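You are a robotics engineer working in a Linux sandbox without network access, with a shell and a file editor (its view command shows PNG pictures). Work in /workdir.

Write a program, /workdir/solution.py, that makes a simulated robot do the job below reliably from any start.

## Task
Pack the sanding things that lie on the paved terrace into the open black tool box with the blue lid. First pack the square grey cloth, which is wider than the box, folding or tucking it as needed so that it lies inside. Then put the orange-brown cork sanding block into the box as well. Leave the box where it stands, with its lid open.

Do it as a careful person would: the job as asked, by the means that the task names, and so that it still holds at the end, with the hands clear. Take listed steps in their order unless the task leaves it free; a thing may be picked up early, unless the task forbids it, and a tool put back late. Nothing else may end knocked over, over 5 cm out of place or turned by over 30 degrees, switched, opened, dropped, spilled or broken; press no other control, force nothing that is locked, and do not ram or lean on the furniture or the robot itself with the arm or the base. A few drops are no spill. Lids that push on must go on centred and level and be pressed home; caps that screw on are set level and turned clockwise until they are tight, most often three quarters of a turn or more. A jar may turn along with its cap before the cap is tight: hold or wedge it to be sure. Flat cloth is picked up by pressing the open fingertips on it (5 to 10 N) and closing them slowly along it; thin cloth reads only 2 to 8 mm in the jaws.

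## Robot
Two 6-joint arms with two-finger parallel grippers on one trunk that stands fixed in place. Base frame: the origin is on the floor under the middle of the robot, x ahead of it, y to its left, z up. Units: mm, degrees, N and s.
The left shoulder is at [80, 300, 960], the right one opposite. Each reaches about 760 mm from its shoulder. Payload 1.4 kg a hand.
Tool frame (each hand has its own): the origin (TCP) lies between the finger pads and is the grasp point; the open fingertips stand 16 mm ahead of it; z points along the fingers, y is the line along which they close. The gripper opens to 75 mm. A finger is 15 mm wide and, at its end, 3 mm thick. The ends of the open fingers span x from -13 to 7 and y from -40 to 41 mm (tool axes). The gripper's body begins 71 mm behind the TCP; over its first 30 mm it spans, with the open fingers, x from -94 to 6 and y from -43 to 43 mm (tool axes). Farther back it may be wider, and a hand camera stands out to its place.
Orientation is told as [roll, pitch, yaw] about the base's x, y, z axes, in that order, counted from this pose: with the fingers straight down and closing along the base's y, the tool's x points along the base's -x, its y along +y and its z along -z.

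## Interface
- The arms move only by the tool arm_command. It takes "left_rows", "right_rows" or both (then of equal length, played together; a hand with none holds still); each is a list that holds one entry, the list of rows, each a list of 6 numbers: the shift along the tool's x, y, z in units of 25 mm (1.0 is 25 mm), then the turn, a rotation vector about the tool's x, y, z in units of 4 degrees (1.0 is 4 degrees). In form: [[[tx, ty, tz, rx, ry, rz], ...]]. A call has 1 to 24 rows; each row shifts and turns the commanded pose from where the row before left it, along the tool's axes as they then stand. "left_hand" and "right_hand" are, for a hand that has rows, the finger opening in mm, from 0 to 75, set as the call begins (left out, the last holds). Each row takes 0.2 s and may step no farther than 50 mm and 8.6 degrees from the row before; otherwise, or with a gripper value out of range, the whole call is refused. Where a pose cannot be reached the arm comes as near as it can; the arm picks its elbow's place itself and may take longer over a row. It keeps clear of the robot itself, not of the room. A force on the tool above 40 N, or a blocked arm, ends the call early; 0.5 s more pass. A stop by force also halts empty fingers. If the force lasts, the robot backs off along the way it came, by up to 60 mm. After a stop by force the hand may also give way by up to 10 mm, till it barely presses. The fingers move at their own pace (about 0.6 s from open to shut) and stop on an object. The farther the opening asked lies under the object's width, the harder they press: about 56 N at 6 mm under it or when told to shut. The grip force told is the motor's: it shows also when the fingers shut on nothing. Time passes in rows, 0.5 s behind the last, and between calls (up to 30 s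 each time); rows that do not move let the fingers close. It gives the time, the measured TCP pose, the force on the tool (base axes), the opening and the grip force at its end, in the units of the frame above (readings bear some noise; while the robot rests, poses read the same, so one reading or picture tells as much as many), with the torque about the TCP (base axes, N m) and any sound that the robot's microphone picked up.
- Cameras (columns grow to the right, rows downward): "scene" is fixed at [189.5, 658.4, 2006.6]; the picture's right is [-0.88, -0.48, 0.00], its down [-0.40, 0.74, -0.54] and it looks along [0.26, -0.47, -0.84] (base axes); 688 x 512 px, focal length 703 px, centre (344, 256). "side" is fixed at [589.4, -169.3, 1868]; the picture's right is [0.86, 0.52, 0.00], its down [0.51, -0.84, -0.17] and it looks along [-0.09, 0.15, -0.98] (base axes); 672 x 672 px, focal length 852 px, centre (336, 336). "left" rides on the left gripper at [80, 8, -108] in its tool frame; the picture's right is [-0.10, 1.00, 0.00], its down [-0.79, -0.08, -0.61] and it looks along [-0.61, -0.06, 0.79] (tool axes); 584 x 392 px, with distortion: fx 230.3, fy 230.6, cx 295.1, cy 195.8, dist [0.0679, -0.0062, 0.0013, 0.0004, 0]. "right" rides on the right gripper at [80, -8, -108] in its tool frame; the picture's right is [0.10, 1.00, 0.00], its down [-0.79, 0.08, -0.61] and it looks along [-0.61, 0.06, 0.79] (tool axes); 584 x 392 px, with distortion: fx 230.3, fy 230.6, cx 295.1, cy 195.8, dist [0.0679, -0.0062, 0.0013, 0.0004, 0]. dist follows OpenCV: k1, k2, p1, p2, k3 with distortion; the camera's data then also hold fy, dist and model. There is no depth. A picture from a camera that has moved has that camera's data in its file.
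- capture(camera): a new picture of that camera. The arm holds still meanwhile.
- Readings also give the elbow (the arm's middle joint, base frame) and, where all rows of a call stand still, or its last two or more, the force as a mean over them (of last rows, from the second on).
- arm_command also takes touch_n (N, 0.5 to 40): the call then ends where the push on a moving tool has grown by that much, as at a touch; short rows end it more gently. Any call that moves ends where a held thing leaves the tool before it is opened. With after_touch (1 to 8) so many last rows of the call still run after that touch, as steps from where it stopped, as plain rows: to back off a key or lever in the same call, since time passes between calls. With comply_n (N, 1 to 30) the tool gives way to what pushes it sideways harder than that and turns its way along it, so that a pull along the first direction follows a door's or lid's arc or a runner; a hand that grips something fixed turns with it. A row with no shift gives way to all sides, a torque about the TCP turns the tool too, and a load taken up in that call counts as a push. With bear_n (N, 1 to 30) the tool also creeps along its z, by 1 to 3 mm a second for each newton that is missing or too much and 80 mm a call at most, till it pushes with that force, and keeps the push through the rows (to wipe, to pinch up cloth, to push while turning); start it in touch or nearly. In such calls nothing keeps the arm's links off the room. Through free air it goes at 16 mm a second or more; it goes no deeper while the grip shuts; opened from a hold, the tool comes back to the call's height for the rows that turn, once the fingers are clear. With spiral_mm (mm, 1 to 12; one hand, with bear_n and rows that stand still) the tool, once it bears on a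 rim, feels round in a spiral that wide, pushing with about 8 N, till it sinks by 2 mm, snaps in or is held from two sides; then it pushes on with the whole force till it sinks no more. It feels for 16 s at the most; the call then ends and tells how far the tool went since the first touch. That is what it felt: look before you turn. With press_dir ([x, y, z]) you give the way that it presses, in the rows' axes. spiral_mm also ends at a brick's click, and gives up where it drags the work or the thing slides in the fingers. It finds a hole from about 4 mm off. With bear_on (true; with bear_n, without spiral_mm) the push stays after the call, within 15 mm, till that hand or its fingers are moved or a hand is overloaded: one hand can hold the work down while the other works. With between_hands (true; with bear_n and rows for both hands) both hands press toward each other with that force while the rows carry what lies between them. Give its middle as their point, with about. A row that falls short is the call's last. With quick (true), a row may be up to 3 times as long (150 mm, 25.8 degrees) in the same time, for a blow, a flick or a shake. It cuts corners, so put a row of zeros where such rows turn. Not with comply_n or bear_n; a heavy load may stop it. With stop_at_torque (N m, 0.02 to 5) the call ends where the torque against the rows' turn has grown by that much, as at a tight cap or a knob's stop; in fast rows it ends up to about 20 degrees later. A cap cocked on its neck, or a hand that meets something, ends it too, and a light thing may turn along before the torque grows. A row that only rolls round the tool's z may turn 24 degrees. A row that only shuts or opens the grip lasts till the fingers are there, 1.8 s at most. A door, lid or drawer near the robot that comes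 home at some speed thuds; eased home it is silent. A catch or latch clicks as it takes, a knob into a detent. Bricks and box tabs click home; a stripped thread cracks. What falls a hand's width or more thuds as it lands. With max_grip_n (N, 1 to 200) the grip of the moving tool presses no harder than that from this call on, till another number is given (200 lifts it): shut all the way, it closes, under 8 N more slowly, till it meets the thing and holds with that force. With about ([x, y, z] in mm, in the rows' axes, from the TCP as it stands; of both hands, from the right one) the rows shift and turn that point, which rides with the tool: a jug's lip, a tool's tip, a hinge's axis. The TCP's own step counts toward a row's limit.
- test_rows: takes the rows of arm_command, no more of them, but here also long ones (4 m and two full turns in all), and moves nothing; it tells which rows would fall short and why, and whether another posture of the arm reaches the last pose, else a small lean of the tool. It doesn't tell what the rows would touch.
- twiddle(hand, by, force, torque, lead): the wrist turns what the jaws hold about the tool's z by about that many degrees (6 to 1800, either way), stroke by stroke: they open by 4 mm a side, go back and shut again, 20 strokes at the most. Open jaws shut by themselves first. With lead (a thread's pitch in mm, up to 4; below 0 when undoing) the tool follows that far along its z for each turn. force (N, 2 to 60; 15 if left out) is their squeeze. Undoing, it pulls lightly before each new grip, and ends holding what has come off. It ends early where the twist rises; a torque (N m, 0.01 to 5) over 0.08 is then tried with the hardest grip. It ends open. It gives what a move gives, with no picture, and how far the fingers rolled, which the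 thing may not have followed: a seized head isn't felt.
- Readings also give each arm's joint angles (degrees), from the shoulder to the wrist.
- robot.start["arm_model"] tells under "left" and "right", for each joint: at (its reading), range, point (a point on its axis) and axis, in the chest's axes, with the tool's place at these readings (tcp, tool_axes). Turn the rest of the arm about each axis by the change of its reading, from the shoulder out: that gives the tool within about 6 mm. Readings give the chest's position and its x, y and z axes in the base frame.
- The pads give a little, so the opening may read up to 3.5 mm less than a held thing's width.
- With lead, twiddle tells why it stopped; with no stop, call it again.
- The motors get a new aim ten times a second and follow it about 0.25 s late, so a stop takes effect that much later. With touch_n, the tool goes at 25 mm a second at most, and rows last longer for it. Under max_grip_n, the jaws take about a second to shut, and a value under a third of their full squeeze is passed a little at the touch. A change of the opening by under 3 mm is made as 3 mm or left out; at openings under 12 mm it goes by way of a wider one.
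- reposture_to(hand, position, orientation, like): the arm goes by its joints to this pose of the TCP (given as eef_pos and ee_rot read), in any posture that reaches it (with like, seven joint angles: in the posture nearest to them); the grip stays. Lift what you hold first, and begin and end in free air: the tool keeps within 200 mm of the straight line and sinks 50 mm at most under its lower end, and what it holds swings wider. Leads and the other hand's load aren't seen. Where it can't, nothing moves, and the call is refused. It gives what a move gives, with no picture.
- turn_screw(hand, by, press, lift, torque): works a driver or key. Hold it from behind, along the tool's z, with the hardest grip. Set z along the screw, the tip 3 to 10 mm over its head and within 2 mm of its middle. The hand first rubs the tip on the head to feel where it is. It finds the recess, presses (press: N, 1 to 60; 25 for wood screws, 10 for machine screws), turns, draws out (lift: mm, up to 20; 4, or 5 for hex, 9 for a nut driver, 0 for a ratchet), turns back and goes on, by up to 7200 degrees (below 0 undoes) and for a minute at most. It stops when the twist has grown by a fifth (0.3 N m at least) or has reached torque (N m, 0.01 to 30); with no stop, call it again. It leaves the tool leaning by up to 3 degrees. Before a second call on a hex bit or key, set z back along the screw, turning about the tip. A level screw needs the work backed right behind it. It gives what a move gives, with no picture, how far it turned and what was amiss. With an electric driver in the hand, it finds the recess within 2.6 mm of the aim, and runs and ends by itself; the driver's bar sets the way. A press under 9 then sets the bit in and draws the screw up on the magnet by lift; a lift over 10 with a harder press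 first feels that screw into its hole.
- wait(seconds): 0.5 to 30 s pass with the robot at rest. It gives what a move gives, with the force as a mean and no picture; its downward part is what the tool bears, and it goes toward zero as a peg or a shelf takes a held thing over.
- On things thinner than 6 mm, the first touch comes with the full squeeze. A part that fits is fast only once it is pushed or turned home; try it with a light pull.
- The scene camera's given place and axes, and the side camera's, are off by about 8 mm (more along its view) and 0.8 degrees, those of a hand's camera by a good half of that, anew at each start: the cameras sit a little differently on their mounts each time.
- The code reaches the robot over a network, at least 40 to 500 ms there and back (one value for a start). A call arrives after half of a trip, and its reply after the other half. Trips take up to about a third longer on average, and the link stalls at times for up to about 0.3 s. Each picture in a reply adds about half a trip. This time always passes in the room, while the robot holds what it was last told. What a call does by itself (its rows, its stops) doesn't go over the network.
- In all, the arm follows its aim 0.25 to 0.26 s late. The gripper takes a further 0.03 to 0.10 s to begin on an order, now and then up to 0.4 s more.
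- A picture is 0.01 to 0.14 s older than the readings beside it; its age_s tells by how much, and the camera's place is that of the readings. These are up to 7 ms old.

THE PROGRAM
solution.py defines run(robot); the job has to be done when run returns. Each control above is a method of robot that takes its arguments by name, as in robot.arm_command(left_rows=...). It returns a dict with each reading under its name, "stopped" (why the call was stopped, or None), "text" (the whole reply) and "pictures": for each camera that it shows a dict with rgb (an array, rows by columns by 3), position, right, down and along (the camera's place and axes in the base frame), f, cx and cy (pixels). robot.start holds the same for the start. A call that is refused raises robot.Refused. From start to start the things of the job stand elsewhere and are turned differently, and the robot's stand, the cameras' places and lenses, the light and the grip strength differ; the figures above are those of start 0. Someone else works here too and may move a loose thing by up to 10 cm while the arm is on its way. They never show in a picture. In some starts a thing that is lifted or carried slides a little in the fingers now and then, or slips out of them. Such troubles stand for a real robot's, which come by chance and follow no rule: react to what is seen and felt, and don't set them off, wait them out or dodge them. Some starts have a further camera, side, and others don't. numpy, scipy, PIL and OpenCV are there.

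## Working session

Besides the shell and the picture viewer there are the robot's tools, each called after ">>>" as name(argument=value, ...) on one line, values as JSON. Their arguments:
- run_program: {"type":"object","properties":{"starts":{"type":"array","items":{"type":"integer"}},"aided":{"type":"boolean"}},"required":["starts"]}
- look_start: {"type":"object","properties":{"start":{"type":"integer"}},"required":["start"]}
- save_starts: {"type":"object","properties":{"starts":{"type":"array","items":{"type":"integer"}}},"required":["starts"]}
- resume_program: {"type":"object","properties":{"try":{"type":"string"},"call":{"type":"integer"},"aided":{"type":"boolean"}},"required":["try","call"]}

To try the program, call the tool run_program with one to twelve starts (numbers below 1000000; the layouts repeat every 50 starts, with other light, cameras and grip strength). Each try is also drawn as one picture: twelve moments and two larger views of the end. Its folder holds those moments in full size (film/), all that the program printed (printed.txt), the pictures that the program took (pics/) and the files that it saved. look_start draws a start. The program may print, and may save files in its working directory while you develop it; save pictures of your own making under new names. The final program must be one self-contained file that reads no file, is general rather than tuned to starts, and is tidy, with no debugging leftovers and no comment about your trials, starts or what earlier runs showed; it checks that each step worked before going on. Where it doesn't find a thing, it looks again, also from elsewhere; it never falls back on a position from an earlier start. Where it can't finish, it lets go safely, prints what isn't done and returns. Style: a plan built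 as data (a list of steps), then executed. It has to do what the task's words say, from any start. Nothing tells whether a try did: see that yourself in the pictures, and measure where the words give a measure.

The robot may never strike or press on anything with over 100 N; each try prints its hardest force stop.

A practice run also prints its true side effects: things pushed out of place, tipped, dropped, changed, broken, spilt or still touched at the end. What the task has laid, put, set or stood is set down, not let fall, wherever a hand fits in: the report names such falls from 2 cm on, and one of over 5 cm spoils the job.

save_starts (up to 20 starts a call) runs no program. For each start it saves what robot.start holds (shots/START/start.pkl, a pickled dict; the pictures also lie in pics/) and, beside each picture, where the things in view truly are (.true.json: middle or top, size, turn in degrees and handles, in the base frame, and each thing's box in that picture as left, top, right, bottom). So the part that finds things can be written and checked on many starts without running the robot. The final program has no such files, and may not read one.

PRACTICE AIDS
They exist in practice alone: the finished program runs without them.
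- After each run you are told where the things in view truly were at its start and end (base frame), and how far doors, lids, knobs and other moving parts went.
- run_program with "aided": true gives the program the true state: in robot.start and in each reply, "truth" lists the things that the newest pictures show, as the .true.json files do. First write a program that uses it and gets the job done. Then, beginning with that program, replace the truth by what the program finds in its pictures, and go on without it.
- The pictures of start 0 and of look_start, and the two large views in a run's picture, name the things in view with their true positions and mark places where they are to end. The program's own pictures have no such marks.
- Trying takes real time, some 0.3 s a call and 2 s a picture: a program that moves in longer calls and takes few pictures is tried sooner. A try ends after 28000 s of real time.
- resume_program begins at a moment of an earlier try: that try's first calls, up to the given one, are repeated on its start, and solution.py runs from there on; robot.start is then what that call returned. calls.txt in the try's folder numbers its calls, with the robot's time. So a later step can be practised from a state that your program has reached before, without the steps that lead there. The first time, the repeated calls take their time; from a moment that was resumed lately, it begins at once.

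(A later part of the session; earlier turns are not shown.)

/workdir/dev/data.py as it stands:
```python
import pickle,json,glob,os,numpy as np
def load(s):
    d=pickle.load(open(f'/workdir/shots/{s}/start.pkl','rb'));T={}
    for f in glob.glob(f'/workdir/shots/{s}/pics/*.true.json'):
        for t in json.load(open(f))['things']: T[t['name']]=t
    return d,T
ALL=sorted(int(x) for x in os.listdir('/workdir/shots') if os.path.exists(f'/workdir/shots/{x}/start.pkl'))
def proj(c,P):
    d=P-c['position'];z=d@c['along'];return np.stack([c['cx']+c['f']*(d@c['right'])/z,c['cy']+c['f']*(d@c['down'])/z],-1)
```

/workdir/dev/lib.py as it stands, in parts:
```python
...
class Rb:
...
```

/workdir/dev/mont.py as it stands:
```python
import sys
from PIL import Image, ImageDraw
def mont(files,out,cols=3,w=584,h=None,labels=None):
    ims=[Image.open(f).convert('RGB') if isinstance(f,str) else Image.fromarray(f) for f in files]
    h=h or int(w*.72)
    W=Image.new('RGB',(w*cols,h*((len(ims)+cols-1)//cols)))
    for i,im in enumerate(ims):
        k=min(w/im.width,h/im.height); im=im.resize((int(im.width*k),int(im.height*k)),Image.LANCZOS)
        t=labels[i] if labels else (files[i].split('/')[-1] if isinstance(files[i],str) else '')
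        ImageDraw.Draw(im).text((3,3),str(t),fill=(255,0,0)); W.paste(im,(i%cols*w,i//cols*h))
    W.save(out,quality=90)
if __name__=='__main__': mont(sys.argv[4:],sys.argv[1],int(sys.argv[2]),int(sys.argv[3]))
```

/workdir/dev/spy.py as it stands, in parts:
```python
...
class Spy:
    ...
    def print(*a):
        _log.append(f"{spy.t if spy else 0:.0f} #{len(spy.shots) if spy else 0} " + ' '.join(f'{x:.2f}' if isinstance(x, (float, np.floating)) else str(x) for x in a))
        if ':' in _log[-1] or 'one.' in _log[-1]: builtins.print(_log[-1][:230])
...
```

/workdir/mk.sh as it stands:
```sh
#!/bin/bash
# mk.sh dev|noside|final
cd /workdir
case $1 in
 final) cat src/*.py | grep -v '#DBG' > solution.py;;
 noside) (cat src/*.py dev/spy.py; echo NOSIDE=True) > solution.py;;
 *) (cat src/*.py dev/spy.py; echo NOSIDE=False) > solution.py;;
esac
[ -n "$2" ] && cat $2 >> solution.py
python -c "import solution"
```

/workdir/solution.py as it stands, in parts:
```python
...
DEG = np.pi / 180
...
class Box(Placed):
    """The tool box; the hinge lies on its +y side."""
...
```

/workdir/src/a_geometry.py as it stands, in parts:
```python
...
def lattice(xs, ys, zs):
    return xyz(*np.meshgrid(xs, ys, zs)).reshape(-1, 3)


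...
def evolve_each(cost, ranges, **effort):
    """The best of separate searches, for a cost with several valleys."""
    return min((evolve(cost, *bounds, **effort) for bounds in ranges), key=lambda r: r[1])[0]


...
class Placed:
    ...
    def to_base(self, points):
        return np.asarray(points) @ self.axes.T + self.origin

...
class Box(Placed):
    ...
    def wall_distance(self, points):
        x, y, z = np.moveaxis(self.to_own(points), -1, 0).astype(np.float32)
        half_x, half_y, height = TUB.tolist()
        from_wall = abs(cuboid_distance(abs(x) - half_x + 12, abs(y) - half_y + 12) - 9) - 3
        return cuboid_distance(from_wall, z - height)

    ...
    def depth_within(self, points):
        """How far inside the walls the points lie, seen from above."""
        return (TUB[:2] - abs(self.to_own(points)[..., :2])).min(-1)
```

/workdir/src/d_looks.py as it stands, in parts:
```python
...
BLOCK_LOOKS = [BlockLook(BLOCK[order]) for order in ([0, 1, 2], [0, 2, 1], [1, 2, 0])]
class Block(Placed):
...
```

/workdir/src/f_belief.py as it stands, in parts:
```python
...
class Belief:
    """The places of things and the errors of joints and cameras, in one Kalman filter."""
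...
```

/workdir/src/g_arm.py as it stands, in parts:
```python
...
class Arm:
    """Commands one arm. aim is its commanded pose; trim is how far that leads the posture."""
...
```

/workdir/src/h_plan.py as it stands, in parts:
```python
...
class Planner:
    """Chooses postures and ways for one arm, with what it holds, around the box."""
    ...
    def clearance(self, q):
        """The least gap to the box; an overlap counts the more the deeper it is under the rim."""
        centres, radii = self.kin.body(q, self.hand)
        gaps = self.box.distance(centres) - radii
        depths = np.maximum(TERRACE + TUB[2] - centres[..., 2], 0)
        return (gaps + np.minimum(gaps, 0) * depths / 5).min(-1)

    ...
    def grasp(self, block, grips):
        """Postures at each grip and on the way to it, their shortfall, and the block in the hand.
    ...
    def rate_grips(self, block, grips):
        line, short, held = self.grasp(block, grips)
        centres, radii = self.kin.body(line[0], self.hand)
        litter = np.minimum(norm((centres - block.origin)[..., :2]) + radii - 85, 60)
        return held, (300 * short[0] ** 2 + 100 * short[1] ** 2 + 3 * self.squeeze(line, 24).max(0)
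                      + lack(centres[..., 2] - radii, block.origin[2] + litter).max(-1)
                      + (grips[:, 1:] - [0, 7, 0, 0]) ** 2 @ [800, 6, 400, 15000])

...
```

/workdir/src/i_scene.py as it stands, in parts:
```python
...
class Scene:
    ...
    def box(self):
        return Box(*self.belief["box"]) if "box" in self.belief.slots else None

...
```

```bash
cd /workdir/dev && grep -h "TRUE sanding" ../runs/015_start7/log.txt | head -12; cat > t_moved.py <<'E'
from lib import *
rng=np.random.default_rng(int(sys.argv[1]));out=[]
for s in ALL:
    d,T=load(s);b=T['tool box'];box=Box(*b['centre'][:2],b['yaw']*DEG);r=Rb();r.start=d;R=Arm(r,'right',Belief());k=T['sanding block'];P=Planner(R,box)
    for i in range(3):
        a=rng.uniform(0,7);blk=Block(*(k['centre'][:2]+(i>0)*rng.uniform(50,100)*np.array([np.cos(a),np.sin(a)])),(k['yaw']+(i>0)*rng.normal(0,15))*DEG,800,BLOCK_LOOKS[0])
        pts=blk.to_base(lattice(np.linspace(-55,55,12),[-31,0,31],[15]));gap=box.wall_distance(pts).min()+4
        if gap<0 or box.depth_within(pts).max()>4: continue
        g=evolve_each(lambda v:P.rate_grips(blk,v)[1],[([w,-.75,6,-.85,-.2],[w,.75,14,.6,.2]) for w in(0,np.pi)],first=500,size=40,rounds=40)
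        line,sh,_=P.grasp(blk,g);out.append((s,i,gap,P.clearance(line).min(),sh.max()))
pickle.dump(out,open(f'/tmp/mv{sys.argv[1]}.pkl','wb'))
E
(python t_moved.py 1 & python t_moved.py 2; wait); python - <<'E'
import pickle,numpy as np
np.set_printoptions(precision=0,suppress=True)
o=np.array(pickle.load(open('/tmp/mv1.pkl','rb'))+pickle.load(open('/tmp/mv2.pkl','rb')))
print('start gaps',np.percentile(o[o[:,1]==0,2],[0,10,50]));m=o[o[:,1]>0];print(len(m));print(m[(m[:,3]<4)|(m[:,4]>3)])
E
```

```text
0 #0       TRUE sanding block [ 495. -345.  815.   14.] 
174 #20       TRUE sanding block [ 450. -424.  815.   13.] 
218 #28       TRUE sanding block [ 499. -418.  815.   20.] 
273 #38       TRUE sanding block [ 509. -417.  980.   16.] 
282 #41       TRUE sanding block [ 606. -235. 1015.   67.] 
284 #41       TRUE sanding block [ 588. -183. 1000.   95.] 
286 #42       TRUE sanding block [ 594. -182.  998.  109.] 
289 #42       TRUE sanding block [ 586. -177.  910.   46.] 
290 #42       TRUE sanding block [ 588. -177.  913.   51.] 
293 #42       TRUE sanding block [ 602. -164.  866.  141.] 
294 #42       TRUE sanding block [ 603. -164.  866.  143.] 
297 #43       TRUE sanding block [ 606. -164.  866.  138.] 
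start gaps [19. 33. 69.]
168
[[  5.   1. 122.   5.  80.]
 [  5.   2.  39.  -4.   0.]
 [ 20.   2.  90.  18.  27.]
 [ 25.   2.   2.   2.   6.]
 [  5.   1.  54.  -5.  56.]
 [ 17.   2.  18.  10.  33.]
 [ 20.   1.  27.  12.  51.]
 [ 24.   2.  10.  -2.  33.]
 [ 27.   1.  11.   1.   0.]]
```

```bash
cd /workdir && ./mk.sh
```

```text
(no output)
```

>>> run_program(starts=[8,30,106,109,110,114,116,118,120,121,122,123], aided=true)

```text
start 8: the program ran to its end; ended at 316 s after 114 calls; force stops 0; side effects: none; picture: runs/018_start8/film.png
truly, at the start (base frame, mm): rag middle [609.0, 439.0, 803.0], its own corners [[747.0, 574.0, 803.0], [483.0, 578.0, 804.0], [476.0, 311.0, 803.0], [740.0, 308.0, 804.0]], 100% lying open; tool box middle [571.0, 44.0, 861.0], turned 85.0 degrees; sanding block middle [549.0, -260.0, 815.0], turned -51.0 degrees; tool box lid middle [397.0, 59.0, 1017.0], turned to 105.0 degrees (shut 0.0, open 105.0); pointed picket middle [769.0, -466.0, 809.0], turned -90.0 degrees; short batten middle [813.0, -303.0, 827.0], turned 0.0 degrees
truly, at the end (base frame, mm): rag middle [546.0, 149.0, 828.0], its own corners [[528.0, 92.0, 807.0], [580.0, 92.0, 807.0], [550.0, 188.0, 809.0], [492.0, 196.0, 808.0]], 25% lying open; tool box middle [571.0, 44.0, 861.0], turned 85.0 degrees; sanding block middle [580.0, -80.0, 819.0], turned 84.0 degrees
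truly, parts that move: tool box lid turns from 0 (shut) to 105 (open) degrees: 105 at the start, 105 to 105 on the way, 105 at the end; brown screw box left flap turns from 0 (shut) to 110 (open) degrees: 6 at the start, 6 to 6 on the way, 6 at the end; brown screw box lock tab turns from -89 (shut) to 110 (open) degrees: 22 at the start, 22 to 22 on the way, 22 at the end; brown screw box lid turns from 0 (shut) to 170 (open) degrees: 177.2 at the start, 177.2 to 177.2 on the way, 177.2 at the end; brown screw box right flap turns from 0 (shut) to 110 (open) degrees: 14 at the start, 14 to 14 on the way, 14 at the end; tape hook slides from 0 (shut) to 56 (open) mm: 56 at the start, 56 to 56 on the way, 56 at the end
205 #21 Could not grip the block: the sanding block has been moved
315 #36 Done: the cloth and the sanding block lie in the tool box.

start 30: the program ran to its end; ended at 236 s after 95 calls; force stops 0; side effects: none; picture: runs/018_start30/film.png
truly, at the start (base frame, mm): rag middle [559.0, 389.0, 803.0], its own corners [[697.0, 524.0, 803.0], [433.0, 528.0, 804.0], [426.0, 261.0, 803.0], [690.0, 258.0, 804.0]], 100% lying open; tool box middle [537.0, 19.0, 861.0], turned 87.0 degrees; sanding block middle [567.0, -280.0, 815.0], turned -56.0 degrees; tool box lid middle [363.0, 29.0, 1017.0], turned to 105.0 degrees (shut 0.0, open 105.0); started screw middle [720.0, -353.0, 845.0], turned -90.0 degrees; brown screw box left flap middle [748.0, 414.0, 910.0], turned to 6.0 degrees (shut 0.0, open 110.0); short batten middle [763.0, -353.0, 827.0], turned 0.0 degrees; pointed picket middle [719.0, -516.0, 809.0], turned -90.0 degrees; brown screw box lock tab middle [803.0, 363.0, 912.0], turned to 22.0 degrees (shut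 -89.0, open 110.0); started screw middle [808.0, -353.0, 845.0], turned -90.0 degrees; brown screw box middle [813.0, 392.0, 854.0], turned -18.0 degrees; wood chip middle [827.0, 303.0, 801.0], turned -40.0 degrees
truly, at the end (base frame, mm): rag middle [542.0, 131.0, 826.0], its own corners [[581.0, 84.0, 821.0], [551.0, 77.0, 807.0], [549.0, 104.0, 807.0], [451.0, 119.0, 807.0]], 27% lying open; tool box middle [537.0, 19.0, 861.0], turned 87.0 degrees; sanding block middle [550.0, -90.0, 819.0], turned 86.0 degrees
truly, parts that move: tool box lid turns from 0 (shut) to 105 (open) degrees: 105 at the start, 105 to 105 on the way, 105 at the end; brown screw box left flap turns from 0 (shut) to 110 (open) degrees: 6 at the start, 6 to 6 on the way, 6 at the end; brown screw box lock tab turns from -89 (shut) to 110 (open) degrees: 22 at the start, 22 to 22 on the way, 22 at the end; brown screw box lid turns from 0 (shut) to 170 (open) degrees: 177.2 at the start, 177.2 to 177.2 on the way, 177.2 at the end; brown screw box right flap turns from 0 (shut) to 110 (open) degrees: 14 at the start, 14 to 14 on the way, 14 at the end; tape hook slides from 0 (shut) to 56 (open) mm: 56 at the start, 56 to 56 on the way, 56 at the end; outer tape length slides from 0 (shut) to 56 (open) mm: 56 at the start, 56 to 56 on the way, 56 at the end; inner tape length slides from 0 (shut) to 56 (open) mm: 56 at the start, 56 to 56 on the way, 56 at the end
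235 #30 Done: the cloth and the sanding block lie in the tool box.

start 106: the program ran to its end; ended at 226 s after 89 calls; force stops 0; side effects: none; picture: runs/018_start106/film.png
truly, at the start (base frame, mm): rag middle [509.0, 439.0, 803.0], its own corners [[647.0, 574.0, 803.0], [383.0, 578.0, 804.0], [376.0, 311.0, 803.0], [640.0, 308.0, 804.0]], 100% lying open; tool box middle [520.0, 70.0, 861.0], turned -90.0 degrees; sanding block middle [454.0, -264.0, 815.0], turned 36.0 degrees; started screw middle [670.0, -303.0, 845.0], turned -90.0 degrees; short batten middle [713.0, -303.0, 827.0], turned 0.0 degrees; pointed picket middle [669.0, -466.0, 809.0], turned -90.0 degrees; started screw middle [758.0, -303.0, 845.0], turned -90.0 degrees; pointed picket middle [758.0, -466.0, 809.0], turned -90.0 degrees; brown screw box left flap middle [698.0, 464.0, 910.0], turned to 6.0 degrees (shut 0.0, open 110.0)
truly, at the end (base frame, mm): rag middle [505.0, 167.0, 826.0], its own corners [[552.0, 43.0, 806.0], [490.0, 183.0, 815.0], [466.0, 225.0, 808.0], [510.0, 131.0, 807.0]], 31% lying open; tool box middle [520.0, 70.0, 861.0], turned -90.0 degrees; sanding block middle [523.0, 7.0, 822.0], turned -83.0 degrees
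truly, parts that move: brown screw box left flap turns from 0 (shut) to 110 (open) degrees: 6 at the start, 6 to 6 on the way, 6 at the end; brown screw box lock tab turns from -89 (shut) to 110 (open) degrees: 22 at the start, 22 to 22 on the way, 22 at the end; tool box lid turns from 0 (shut) to 105 (open) degrees: 105 at the start, 105 to 105 on the way, 105 at the end; brown screw box lid turns from 0 (shut) to 170 (open) degrees: 177.2 at the start, 177.2 to 177.2 on the way, 177.2 at the end; brown screw box right flap turns from 0 (shut) to 110 (open) degrees: 14 at the start, 14 to 14 on the way, 14 at the end; tape hook slides from 0 (shut) to 56 (open) mm: 56 at the start, 56 to 56 on the way, 56 at the end
225 #30 Done: the cloth and the sanding block lie in the tool box.

start 109: the program ran to its end; ended at 336 s after 111 calls; force stops 0; side effects: none; picture: runs/018_start109/film.png
truly, at the start (base frame, mm): rag middle [609.0, 389.0, 803.0], its own corners [[747.0, 524.0, 803.0], [483.0, 528.0, 804.0], [476.0, 261.0, 803.0], [740.0, 258.0, 804.0]], 100% lying open; tool box middle [593.0, 35.0, 861.0], turned 85.0 degrees; sanding block middle [573.0, -358.0, 815.0], turned -53.0 degrees; tool box lid middle [419.0, 50.0, 1017.0], turned to 105.0 degrees (shut 0.0, open 105.0); started screw middle [770.0, -353.0, 845.0], turned -90.0 degrees; short batten middle [813.0, -353.0, 827.0], turned 0.0 degrees; pointed picket middle [769.0, -516.0, 809.0], turned -90.0 degrees
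truly, at the end (base frame, mm): rag middle [570.0, 140.0, 835.0], its own corners [[504.0, 59.0, 807.0], [610.0, 130.0, 807.0], [579.0, 159.0, 810.0], [565.0, 115.0, 811.0]], 23% lying open; tool box middle [593.0, 35.0, 861.0], turned 85.0 degrees; sanding block middle [589.0, -79.0, 819.0], turned 85.0 degrees
truly, parts that move: tool box lid turns from 0 (shut) to 105 (open) degrees: 105 at the start, 105 to 105 on the way, 105 at the end; brown screw box left flap turns from 0 (shut) to 110 (open) degrees: 6 at the start, 6 to 6 on the way, 6 at the end; brown screw box lock tab turns from -89 (shut) to 110 (open) degrees: 22 at the start, 22 to 22 on the way, 22 at the end; brown screw box lid turns from 0 (shut) to 170 (open) degrees: 177.2 at the start, 177.2 to 177.2 on the way, 177.2 at the end; brown screw box right flap turns from 0 (shut) to 110 (open) degrees: 14 at the start, 14 to 14 on the way, 14 at the end; tape hook slides from 0 (shut) to 56 (open) mm: 56 at the start, 56 to 56 on the way, 56 at the end; outer tape length slides from 0 (shut) to 56 (open) mm: 56 at the start, 56 to 56 on the way, 56 at the end; middle tape length slides from 0 (shut) to 56 (open) mm: 56 at the start, 56 to 56 on the way, 56 at the end
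225 #21 Could not grip the block: the sanding block has been moved
334 #36 Done: the cloth and the sanding block lie in the tool box.

start 110: the program ran to its end; ended at 269 s after 116 calls; force stops 0; side effects: none; picture: runs/018_start110/film.png
truly, at the start (base frame, mm): rag middle [559.0, 389.0, 803.0], its own corners [[697.0, 524.0, 803.0], [433.0, 528.0, 804.0], [426.0, 261.0, 803.0], [690.0, 258.0, 804.0]], 100% lying open; tool box middle [570.0, 20.0, 861.0], turned -90.0 degrees; sanding block middle [600.0, -361.0, 815.0], turned -138.0 degrees; started screw middle [720.0, -353.0, 845.0], turned -90.0 degrees; brown screw box left flap middle [748.0, 414.0, 910.0], turned to 6.0 degrees (shut 0.0, open 110.0); short batten middle [763.0, -353.0, 827.0], turned 0.0 degrees; pointed picket middle [719.0, -516.0, 809.0], turned -90.0 degrees; brown screw box lock tab middle [803.0, 363.0, 912.0], turned to 22.0 degrees (shut -89.0, open 110.0); started screw middle [808.0, -353.0, 845.0], turned -90.0 degrees; brown screw box middle [813.0, 392.0, 854.0], turned -18.0 degrees; wood chip middle [827.0, 303.0, 801.0], turned -40.0 degrees
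truly, at the end (base frame, mm): rag middle [570.0, 116.0, 833.0], its own corners [[608.0, 63.0, 807.0], [570.0, 146.0, 809.0], [518.0, 180.0, 808.0], [525.0, 80.0, 807.0]], 25% lying open; tool box middle [570.0, 20.0, 861.0], turned -90.0 degrees; sanding block middle [589.0, -40.0, 819.0], turned 92.0 degrees
truly, parts that move: brown screw box left flap turns from 0 (shut) to 110 (open) degrees: 6 at the start, 6 to 6 on the way, 6 at the end; brown screw box lock tab turns from -89 (shut) to 110 (open) degrees: 22 at the start, 22 to 22 on the way, 22 at the end; tool box lid turns from 0 (shut) to 105 (open) degrees: 105 at the start, 105 to 105 on the way, 105 at the end; brown screw box lid turns from 0 (shut) to 170 (open) degrees: 177.2 at the start, 177.2 to 177.2 on the way, 177.2 at the end; brown screw box right flap turns from 0 (shut) to 110 (open) degrees: 14 at the start, 14 to 14 on the way, 14 at the end; tape hook slides from 0 (shut) to 56 (open) mm: 56 at the start, 56 to 56 on the way, 56 at the end; inner tape length slides from 0 (shut) to 56 (open) mm: 56 at the start, 56 to 56 on the way, 56 at the end
168 #25 miss 186.98 ['stopped in row 15 (right hand): the held thing left the tool; the commanded pose is now the measured one'] [  9.   48.8  31.   70.7  -1.3 -22.3]
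169 #25 Could not carry the block over the box: stopped in row 15 (right hand): the held thing left the tool; the commanded pose is now the measured one
169 #25 Could not lift the block: the hand is empty
178 #28 Could not see that the block lies inside: it is not in the box
268 #43 Done: the cloth and the sanding block lie in the tool box.

start 114: the program ran to its end; ended at 201 s after 90 calls; force stops 0; side effects: none; picture: runs/018_start114/film.png
truly, at the start (base frame, mm): rag middle [609.0, 339.0, 803.0], its own corners [[747.0, 474.0, 803.0], [483.0, 478.0, 804.0], [476.0, 211.0, 803.0], [740.0, 208.0, 804.0]], 100% lying open; tool box middle [546.0, -25.0, 861.0], turned -97.0 degrees; sanding block middle [513.0, -351.0, 815.0], turned 153.0 degrees; brown screw box left flap middle [798.0, 364.0, 910.0], turned to 6.0 degrees (shut 0.0, open 110.0); tool box lid middle [719.0, -47.0, 1017.0], turned to 105.0 degrees (shut 0.0, open 105.0); short batten middle [813.0, -403.0, 827.0], turned 0.0 degrees
truly, at the end (base frame, mm): rag middle [564.0, 56.0, 831.0], its own corners [[571.0, -17.0, 812.0], [549.0, 117.0, 807.0], [477.0, 78.0, 808.0], [523.0, 18.0, 807.0]], 25% lying open; tool box middle [546.0, -25.0, 861.0], turned -97.0 degrees; sanding block middle [541.0, -74.0, 819.0], turned 84.0 degrees
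truly, parts that move: brown screw box left flap turns from 0 (shut) to 110 (open) degrees: 6 at the start, 6 to 6 on the way, 6 at the end; tool box lid turns from 0 (shut) to 105 (open) degrees: 105 at the start, 105 to 105 on the way, 105 at the end; brown screw box lock tab turns from -89 (shut) to 110 (open) degrees: 22 at the start, 22 to 22 on the way, 22 at the end; brown screw box lid turns from 0 (shut) to 170 (open) degrees: 177.2 at the start, 177.2 to 177.2 on the way, 177.2 at the end; brown screw box right flap turns from 0 (shut) to 110 (open) degrees: 14 at the start, 14 to 14 on the way, 14 at the end; tape hook slides from 0 (shut) to 56 (open) mm: 56 at the start, 56 to 56 on the way, 56 at the end; outer tape length slides from 0 (shut) to 56 (open) mm: 56 at the start, 56 to 56 on the way, 56 at the end; middle tape length slides from 0 (shut) to 56 (open) mm: 56 at the start, 56 to 56 on the way, 56 at the end
200 #30 Done: the cloth and the sanding block lie in the tool box.

start 116: the program ran to its end; ended at 218 s after 89 calls; force stops 0; side effects: none; picture: runs/018_start116/film.png
truly, at the start (base frame, mm): rag middle [509.0, 389.0, 803.0], its own corners [[647.0, 524.0, 803.0], [383.0, 528.0, 804.0], [376.0, 261.0, 803.0], [640.0, 258.0, 804.0]], 100% lying open; tool box middle [487.0, 37.0, 861.0], turned -97.0 degrees; sanding block middle [438.0, -299.0, 815.0], turned 159.0 degrees; short batten middle [713.0, -353.0, 827.0], turned 0.0 degrees; pointed picket middle [669.0, -516.0, 809.0], turned -90.0 degrees; brown screw box left flap middle [698.0, 414.0, 910.0], turned to 6.0 degrees (shut 0.0, open 110.0); pointed picket middle [758.0, -516.0, 809.0], turned -90.0 degrees; tool box lid middle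 [660.0, 15.0, 1017.0], turned to 105.0 degrees (shut 0.0, open 105.0)
truly, at the end (base frame, mm): rag middle [500.0, 125.0, 831.0], its own corners [[538.0, 69.0, 810.0], [537.0, 160.0, 807.0], [451.0, 193.0, 811.0], [476.0, 135.0, 806.0]], 26% lying open; tool box middle [487.0, 37.0, 861.0], turned -97.0 degrees; sanding block middle [478.0, -31.0, 819.0], turned -97.0 degrees
truly, parts that move: brown screw box left flap turns from 0 (shut) to 110 (open) degrees: 6 at the start, 6 to 6 on the way, 6 at the end; tool box lid turns from 0 (shut) to 105 (open) degrees: 105 at the start, 105 to 105 on the way, 105 at the end; brown screw box lock tab turns from -89 (shut) to 110 (open) degrees: 22 at the start, 22 to 22 on the way, 22 at the end; brown screw box lid turns from 0 (shut) to 170 (open) degrees: 177.2 at the start, 177.2 to 177.2 on the way, 177.2 at the end; brown screw box right flap turns from 0 (shut) to 110 (open) degrees: 14 at the start, 14 to 14 on the way, 14 at the end; tape hook slides from 0 (shut) to 56 (open) mm: 56 at the start, 56 to 56 on the way, 56 at the end; outer tape length slides from 0 (shut) to 56 (open) mm: 56 at the start, 56 to 56 on the way, 56 at the end; middle tape length slides from 0 (shut) to 56 (open) mm: 56 at the start, 56 to 56 on the way, 56 at the end
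217 #30 Done: the cloth and the sanding block lie in the tool box.

start 118: the program ran to its end; ended at 262 s after 99 calls; force stops 0; side effects: none; picture: runs/018_start118/film.png
truly, at the start (base frame, mm): rag middle [559.0, 339.0, 803.0], its own corners [[697.0, 474.0, 803.0], [433.0, 478.0, 804.0], [426.0, 211.0, 803.0], [690.0, 208.0, 804.0]], 100% lying open; tool box middle [570.0, -30.0, 861.0], turned -90.0 degrees; sanding block middle [621.0, -289.0, 815.0], turned -168.0 degrees; brown screw box left flap middle [748.0, 364.0, 910.0], turned to 6.0 degrees (shut 0.0, open 110.0); short batten middle [763.0, -403.0, 827.0], turned 0.0 degrees; brown screw box lock tab middle [803.0, 313.0, 912.0], turned to 22.0 degrees (shut -89.0, open 110.0); pointed picket middle [719.0, -566.0, 809.0], turned -90.0 degrees; brown screw box middle [813.0, 342.0, 854.0], turned -18.0 degrees; wood chip middle [719.0, 567.0, 801.0], turned 25.0 degrees; wood chip middle [827.0, 253.0, 801.0], turned -40.0 degrees
truly, at the end (base frame, mm): rag middle [571.0, 57.0, 828.0], its own corners [[658.0, -5.0, 808.0], [643.0, 142.0, 808.0], [501.0, 60.0, 808.0], [509.0, 58.0, 806.0]], 32% lying open; tool box middle [570.0, -30.0, 861.0], turned -90.0 degrees; sanding block middle [584.0, -108.0, 819.0], turned 102.0 degrees
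truly, parts that move: brown screw box left flap turns from 0 (shut) to 110 (open) degrees: 6 at the start, 6 to 6 on the way, 6 at the end; brown screw box lock tab turns from -89 (shut) to 110 (open) degrees: 22 at the start, 22 to 22 on the way, 22 at the end; tool box lid turns from 0 (shut) to 105 (open) degrees: 105 at the start, 105 to 105 on the way, 105 at the end; brown screw box lid turns from 0 (shut) to 170 (open) degrees: 177.2 at the start, 177.2 to 177.2 on the way, 177.2 at the end; brown screw box right flap turns from 0 (shut) to 110 (open) degrees: 14 at the start, 14 to 14 on the way, 14 at the end; tape hook slides from 0 (shut) to 56 (open) mm: 56 at the start, 56 to 56 on the way, 56 at the end; outer tape length slides from 0 (shut) to 56 (open) mm: 56 at the start, 56 to 56 on the way, 56 at the end; middle tape length slides from 0 (shut) to 56 (open) mm: 56 at the start, 56 to 56 on the way, 56 at the end
158 #21 Could not grip the block: the sanding block has been moved
260 #36 Done: the cloth and the sanding block lie in the tool box.

start 120: the program ran to its end; ended at 201 s after 92 calls; force stops 0; side effects: none; picture: runs/018_start120/film.png
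truly, at the start (base frame, mm): rag middle [559.0, 439.0, 803.0], its own corners [[697.0, 574.0, 803.0], [433.0, 578.0, 804.0], [426.0, 311.0, 803.0], [690.0, 308.0, 804.0]], 100% lying open; tool box middle [570.0, 70.0, 861.0], turned -90.0 degrees; sanding block middle [580.0, -248.0, 815.0], turned 113.0 degrees; started screw middle [720.0, -303.0, 845.0], turned -90.0 degrees; pointed picket middle [719.0, -466.0, 809.0], turned -90.0 degrees; short batten middle [763.0, -303.0, 827.0], turned 0.0 degrees; brown screw box left flap middle [748.0, 464.0, 910.0], turned to 6.0 degrees (shut 0.0, open 110.0); started screw middle [808.0, -303.0, 845.0], turned -90.0 degrees; brown screw box lock tab middle [803.0, 413.0, 912.0], turned to 22.0 degrees (shut -89.0, open 110.0); tool box lid middle [745.0, 70.0, 1017.0], turned to 105.0 degrees (shut 0.0, open 105.0); wood chip middle [827.0, 353.0, 801.0], turned -40.0 degrees; brown screw box middle [813.0, 442.0, 854.0], turned -18.0 degrees; pointed picket middle [808.0, -466.0, 809.0], turned -90.0 degrees
truly, at the end (base frame, mm): rag middle [571.0, 164.0, 830.0], its own corners [[636.0, 44.0, 808.0], [526.0, 197.0, 807.0], [521.0, 212.0, 809.0], [554.0, 145.0, 809.0]], 32% lying open; tool box middle [570.0, 70.0, 861.0], turned -90.0 degrees; sanding block middle [597.0, 0.0, 821.0], turned -83.0 degrees
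truly, parts that move: brown screw box left flap turns from 0 (shut) to 110 (open) degrees: 6 at the start, 6 to 6 on the way, 6 at the end; brown screw box lock tab turns from -89 (shut) to 110 (open) degrees: 22 at the start, 22 to 22 on the way, 22 at the end; tool box lid turns from 0 (shut) to 105 (open) degrees: 105 at the start, 105 to 105 on the way, 105 at the end; brown screw box lid turns from 0 (shut) to 170 (open) degrees: 177.2 at the start, 177.2 to 177.2 on the way, 177.2 at the end; brown screw box right flap turns from 0 (shut) to 110 (open) degrees: 14 at the start, 14 to 14 on the way, 14 at the end; tape hook slides from 0 (shut) to 56 (open) mm: 56 at the start, 56 to 56 on the way, 56 at the end
200 #30 Done: the cloth and the sanding block lie in the tool box.

start 121: the program ran to its end; ended at 229 s after 92 calls; force stops 0; side effects: none; picture: runs/018_start121/film.png
truly, at the start (base frame, mm): rag middle [559.0, 389.0, 803.0], its own corners [[697.0, 524.0, 803.0], [433.0, 528.0, 804.0], [426.0, 261.0, 803.0], [690.0, 258.0, 804.0]], 100% lying open; tool box middle [570.0, 20.0, 861.0], turned -90.0 degrees; sanding block middle [509.0, -353.0, 815.0], turned -81.0 degrees; started screw middle [720.0, -353.0, 845.0], turned -90.0 degrees; brown screw box left flap middle [748.0, 414.0, 910.0], turned to 6.0 degrees (shut 0.0, open 110.0); short batten middle [763.0, -353.0, 827.0], turned 0.0 degrees; pointed picket middle [719.0, -516.0, 809.0], turned -90.0 degrees; brown screw box lock tab middle [803.0, 363.0, 912.0], turned to 22.0 degrees (shut -89.0, open 110.0); started screw middle [808.0, -353.0, 845.0], turned -90.0 degrees; brown screw box middle [813.0, 392.0, 854.0], turned -18.0 degrees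; wood chip middle [827.0, 303.0, 801.0], turned -40.0 degrees
truly, at the end (base frame, mm): rag middle [564.0, 111.0, 827.0], its own corners [[549.0, 20.0, 807.0], [619.0, 177.0, 807.0], [491.0, 108.0, 807.0], [557.0, 78.0, 806.0]], 31% lying open; tool box middle [570.0, 20.0, 861.0], turned -90.0 degrees; sanding block middle [580.0, -27.0, 826.0], turned 88.0 degrees
truly, parts that move: brown screw box left flap turns from 0 (shut) to 110 (open) degrees: 6 at the start, 6 to 6 on the way, 6 at the end; brown screw box lock tab turns from -89 (shut) to 110 (open) degrees: 22 at the start, 22 to 22 on the way, 22 at the end; tool box lid turns from 0 (shut) to 105 (open) degrees: 105 at the start, 105 to 105 on the way, 105 at the end; brown screw box lid turns from 0 (shut) to 170 (open) degrees: 177.2 at the start, 177.2 to 177.2 on the way, 177.2 at the end; brown screw box right flap turns from 0 (shut) to 110 (open) degrees: 14 at the start, 14 to 14 on the way, 14 at the end; tape hook slides from 0 (shut) to 56 (open) mm: 56 at the start, 56 to 56 on the way, 56 at the end
228 #30 Done: the cloth and the sanding block lie in the tool box.

start 122: the program ran to its end; ended at 256 s after 93 calls; force stops 0; side effects: none; picture: runs/018_start122/film.png
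truly, at the start (base frame, mm): rag middle [559.0, 339.0, 803.0], its own corners [[697.0, 474.0, 803.0], [433.0, 478.0, 804.0], [426.0, 211.0, 803.0], [690.0, 208.0, 804.0]], 100% lying open; tool box middle [591.0, -34.0, 861.0], turned -84.0 degrees; sanding block middle [564.0, -369.0, 815.0], turned 79.0 degrees; started screw middle [720.0, -403.0, 845.0], turned -90.0 degrees; brown screw box left flap middle [748.0, 364.0, 910.0], turned to 6.0 degrees (shut 0.0, open 110.0); short batten middle [763.0, -403.0, 827.0], turned 0.0 degrees; brown screw box lock tab middle [803.0, 313.0, 912.0], turned to 22.0 degrees (shut -89.0, open 110.0); pointed picket middle [719.0, -566.0, 809.0], turned -90.0 degrees; brown screw box middle [813.0, 342.0, 854.0], turned -18.0 degrees; started screw middle [808.0, -403.0, 845.0], turned -90.0 degrees; wood chip middle [719.0, 567.0, 801.0], turned 25.0 degrees
truly, at the end (base frame, mm): rag middle [594.0, 60.0, 829.0], its own corners [[677.0, -40.0, 808.0], [605.0, 155.0, 807.0], [569.0, 102.0, 810.0], [512.0, 23.0, 808.0]], 30% lying open; tool box middle [591.0, -34.0, 861.0], turned -84.0 degrees; sanding block middle [612.0, -98.0, 819.0], turned 95.0 degrees
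truly, parts that move: brown screw box left flap turns from 0 (shut) to 110 (open) degrees: 6 at the start, 6 to 6 on the way, 6 at the end; brown screw box lock tab turns from -89 (shut) to 110 (open) degrees: 22 at the start, 22 to 22 on the way, 22 at the end; tool box lid turns from 0 (shut) to 105 (open) degrees: 105 at the start, 105 to 105 on the way, 105 at the end; brown screw box lid turns from 0 (shut) to 170 (open) degrees: 177.2 at the start, 177.2 to 177.2 on the way, 177.2 at the end; brown screw box right flap turns from 0 (shut) to 110 (open) degrees: 14 at the start, 14 to 14 on the way, 14 at the end; tape hook slides from 0 (shut) to 56 (open) mm: 56 at the start, 56 to 56 on the way, 56 at the end; outer tape length slides from 0 (shut) to 56 (open) mm: 56 at the start, 56 to 56 on the way, 56 at the end; middle tape length slides from 0 (shut) to 56 (open) mm: 56 at the start, 56 to 56 on the way, 56 at the end
255 #30 Done: the cloth and the sanding block lie in the tool box.

start 123: the program ran to its end; ended at 261 s after 100 calls; force stops 0; side effects: none; picture: runs/018_start123/film.png
truly, at the start (base frame, mm): rag middle [559.0, 389.0, 803.0], its own corners [[697.0, 524.0, 803.0], [433.0, 528.0, 804.0], [426.0, 261.0, 803.0], [690.0, 258.0, 804.0]], 100% lying open; tool box middle [531.0, -62.0, 861.0], turned -107.0 degrees; sanding block middle [438.0, -353.0, 815.0], turned -149.0 degrees; wood chip middle [728.0, 254.0, 801.0], turned 10.0 degrees; brown screw box left flap middle [748.0, 414.0, 910.0], turned to 6.0 degrees (shut 0.0, open 110.0); brown screw box lock tab middle [803.0, 363.0, 912.0], turned to 22.0 degrees (shut -89.0, open 110.0); started screw middle [720.0, -353.0, 845.0], turned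 -90.0 degrees; brown screw box middle [813.0, 392.0, 854.0], turned -18.0 degrees; wood chip middle [827.0, 303.0, 801.0], turned -40.0 degrees
truly, at the end (base frame, mm): rag middle [561.0, 15.0, 833.0], its own corners [[619.0, -89.0, 809.0], [539.0, 70.0, 808.0], [518.0, 57.0, 808.0], [514.0, 11.0, 807.0]], 26% lying open; tool box middle [531.0, -62.0, 861.0], turned -107.0 degrees; sanding block middle [500.0, -157.0, 819.0], turned -108.0 degrees
truly, parts that move: brown screw box left flap turns from 0 (shut) to 110 (open) degrees: 6 at the start, 6 to 6 on the way, 6 at the end; brown screw box lock tab turns from -89 (shut) to 110 (open) degrees: 22 at the start, 22 to 22 on the way, 22 at the end; tool box lid turns from 0 (shut) to 105 (open) degrees: 105 at the start, 105 to 105 on the way, 105 at the end; brown screw box lid turns from 0 (shut) to 170 (open) degrees: 177.2 at the start, 177.2 to 177.2 on the way, 177.2 at the end; brown screw box right flap turns from 0 (shut) to 110 (open) degrees: 14 at the start, 14 to 14 on the way, 14 at the end; tape hook slides from 0 (shut) to 56 (open) mm: 56 at the start, 56 to 56 on the way, 56 at the end; outer tape length slides from 0 (shut) to 56 (open) mm: 56 at the start, 56 to 56 on the way, 56 at the end
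163 #20 Could not grip the block: the sanding block has been moved
260 #35 Done: the cloth and the sanding block lie in the tool box.
```

```bash
cd /workdir && ls && wc -l src/*.py && cat mk.sh && ls runs | tail -30
```

```text
dev
mk.sh
old
pics
runs
shots
solution.py
src
src_bak1
src_bak2
start0
tab.py
  182 src/a_geometry.py
  130 src/b_kinematics.py
  190 src/c_pictures.py
  173 src/d_looks.py
  126 src/e_cloth.py
   40 src/f_belief.py
  146 src/g_arm.py
  254 src/h_plan.py
   99 src/i_scene.py
  294 src/j_steps.py
 1634 total
#!/bin/bash
# mk.sh dev|noside|final
cd /workdir
case $1 in
 final) cat src/*.py | grep -v '#DBG' > solution.py;;
 noside) (cat src/*.py dev/spy.py; echo NOSIDE=True) > solution.py;;
 *) (cat src/*.py dev/spy.py; echo NOSIDE=False) > solution.py;;
esac
[ -n "$2" ] && cat $2 >> solution.py
python -c "import solution"
011_start66
011_start69
012_start50
012_start53
012_start54
012_start56
012_start62
012_start66
013_start50
014_start50
015_start11
015_start15
015_start30
015_start47
015_start7
015_start8
016_start30
017_start30
018_start106
018_start109
018_start110
018_start114
018_start116
018_start118
018_start120
018_start121
018_start122
018_start123
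018_start30
018_start8
```

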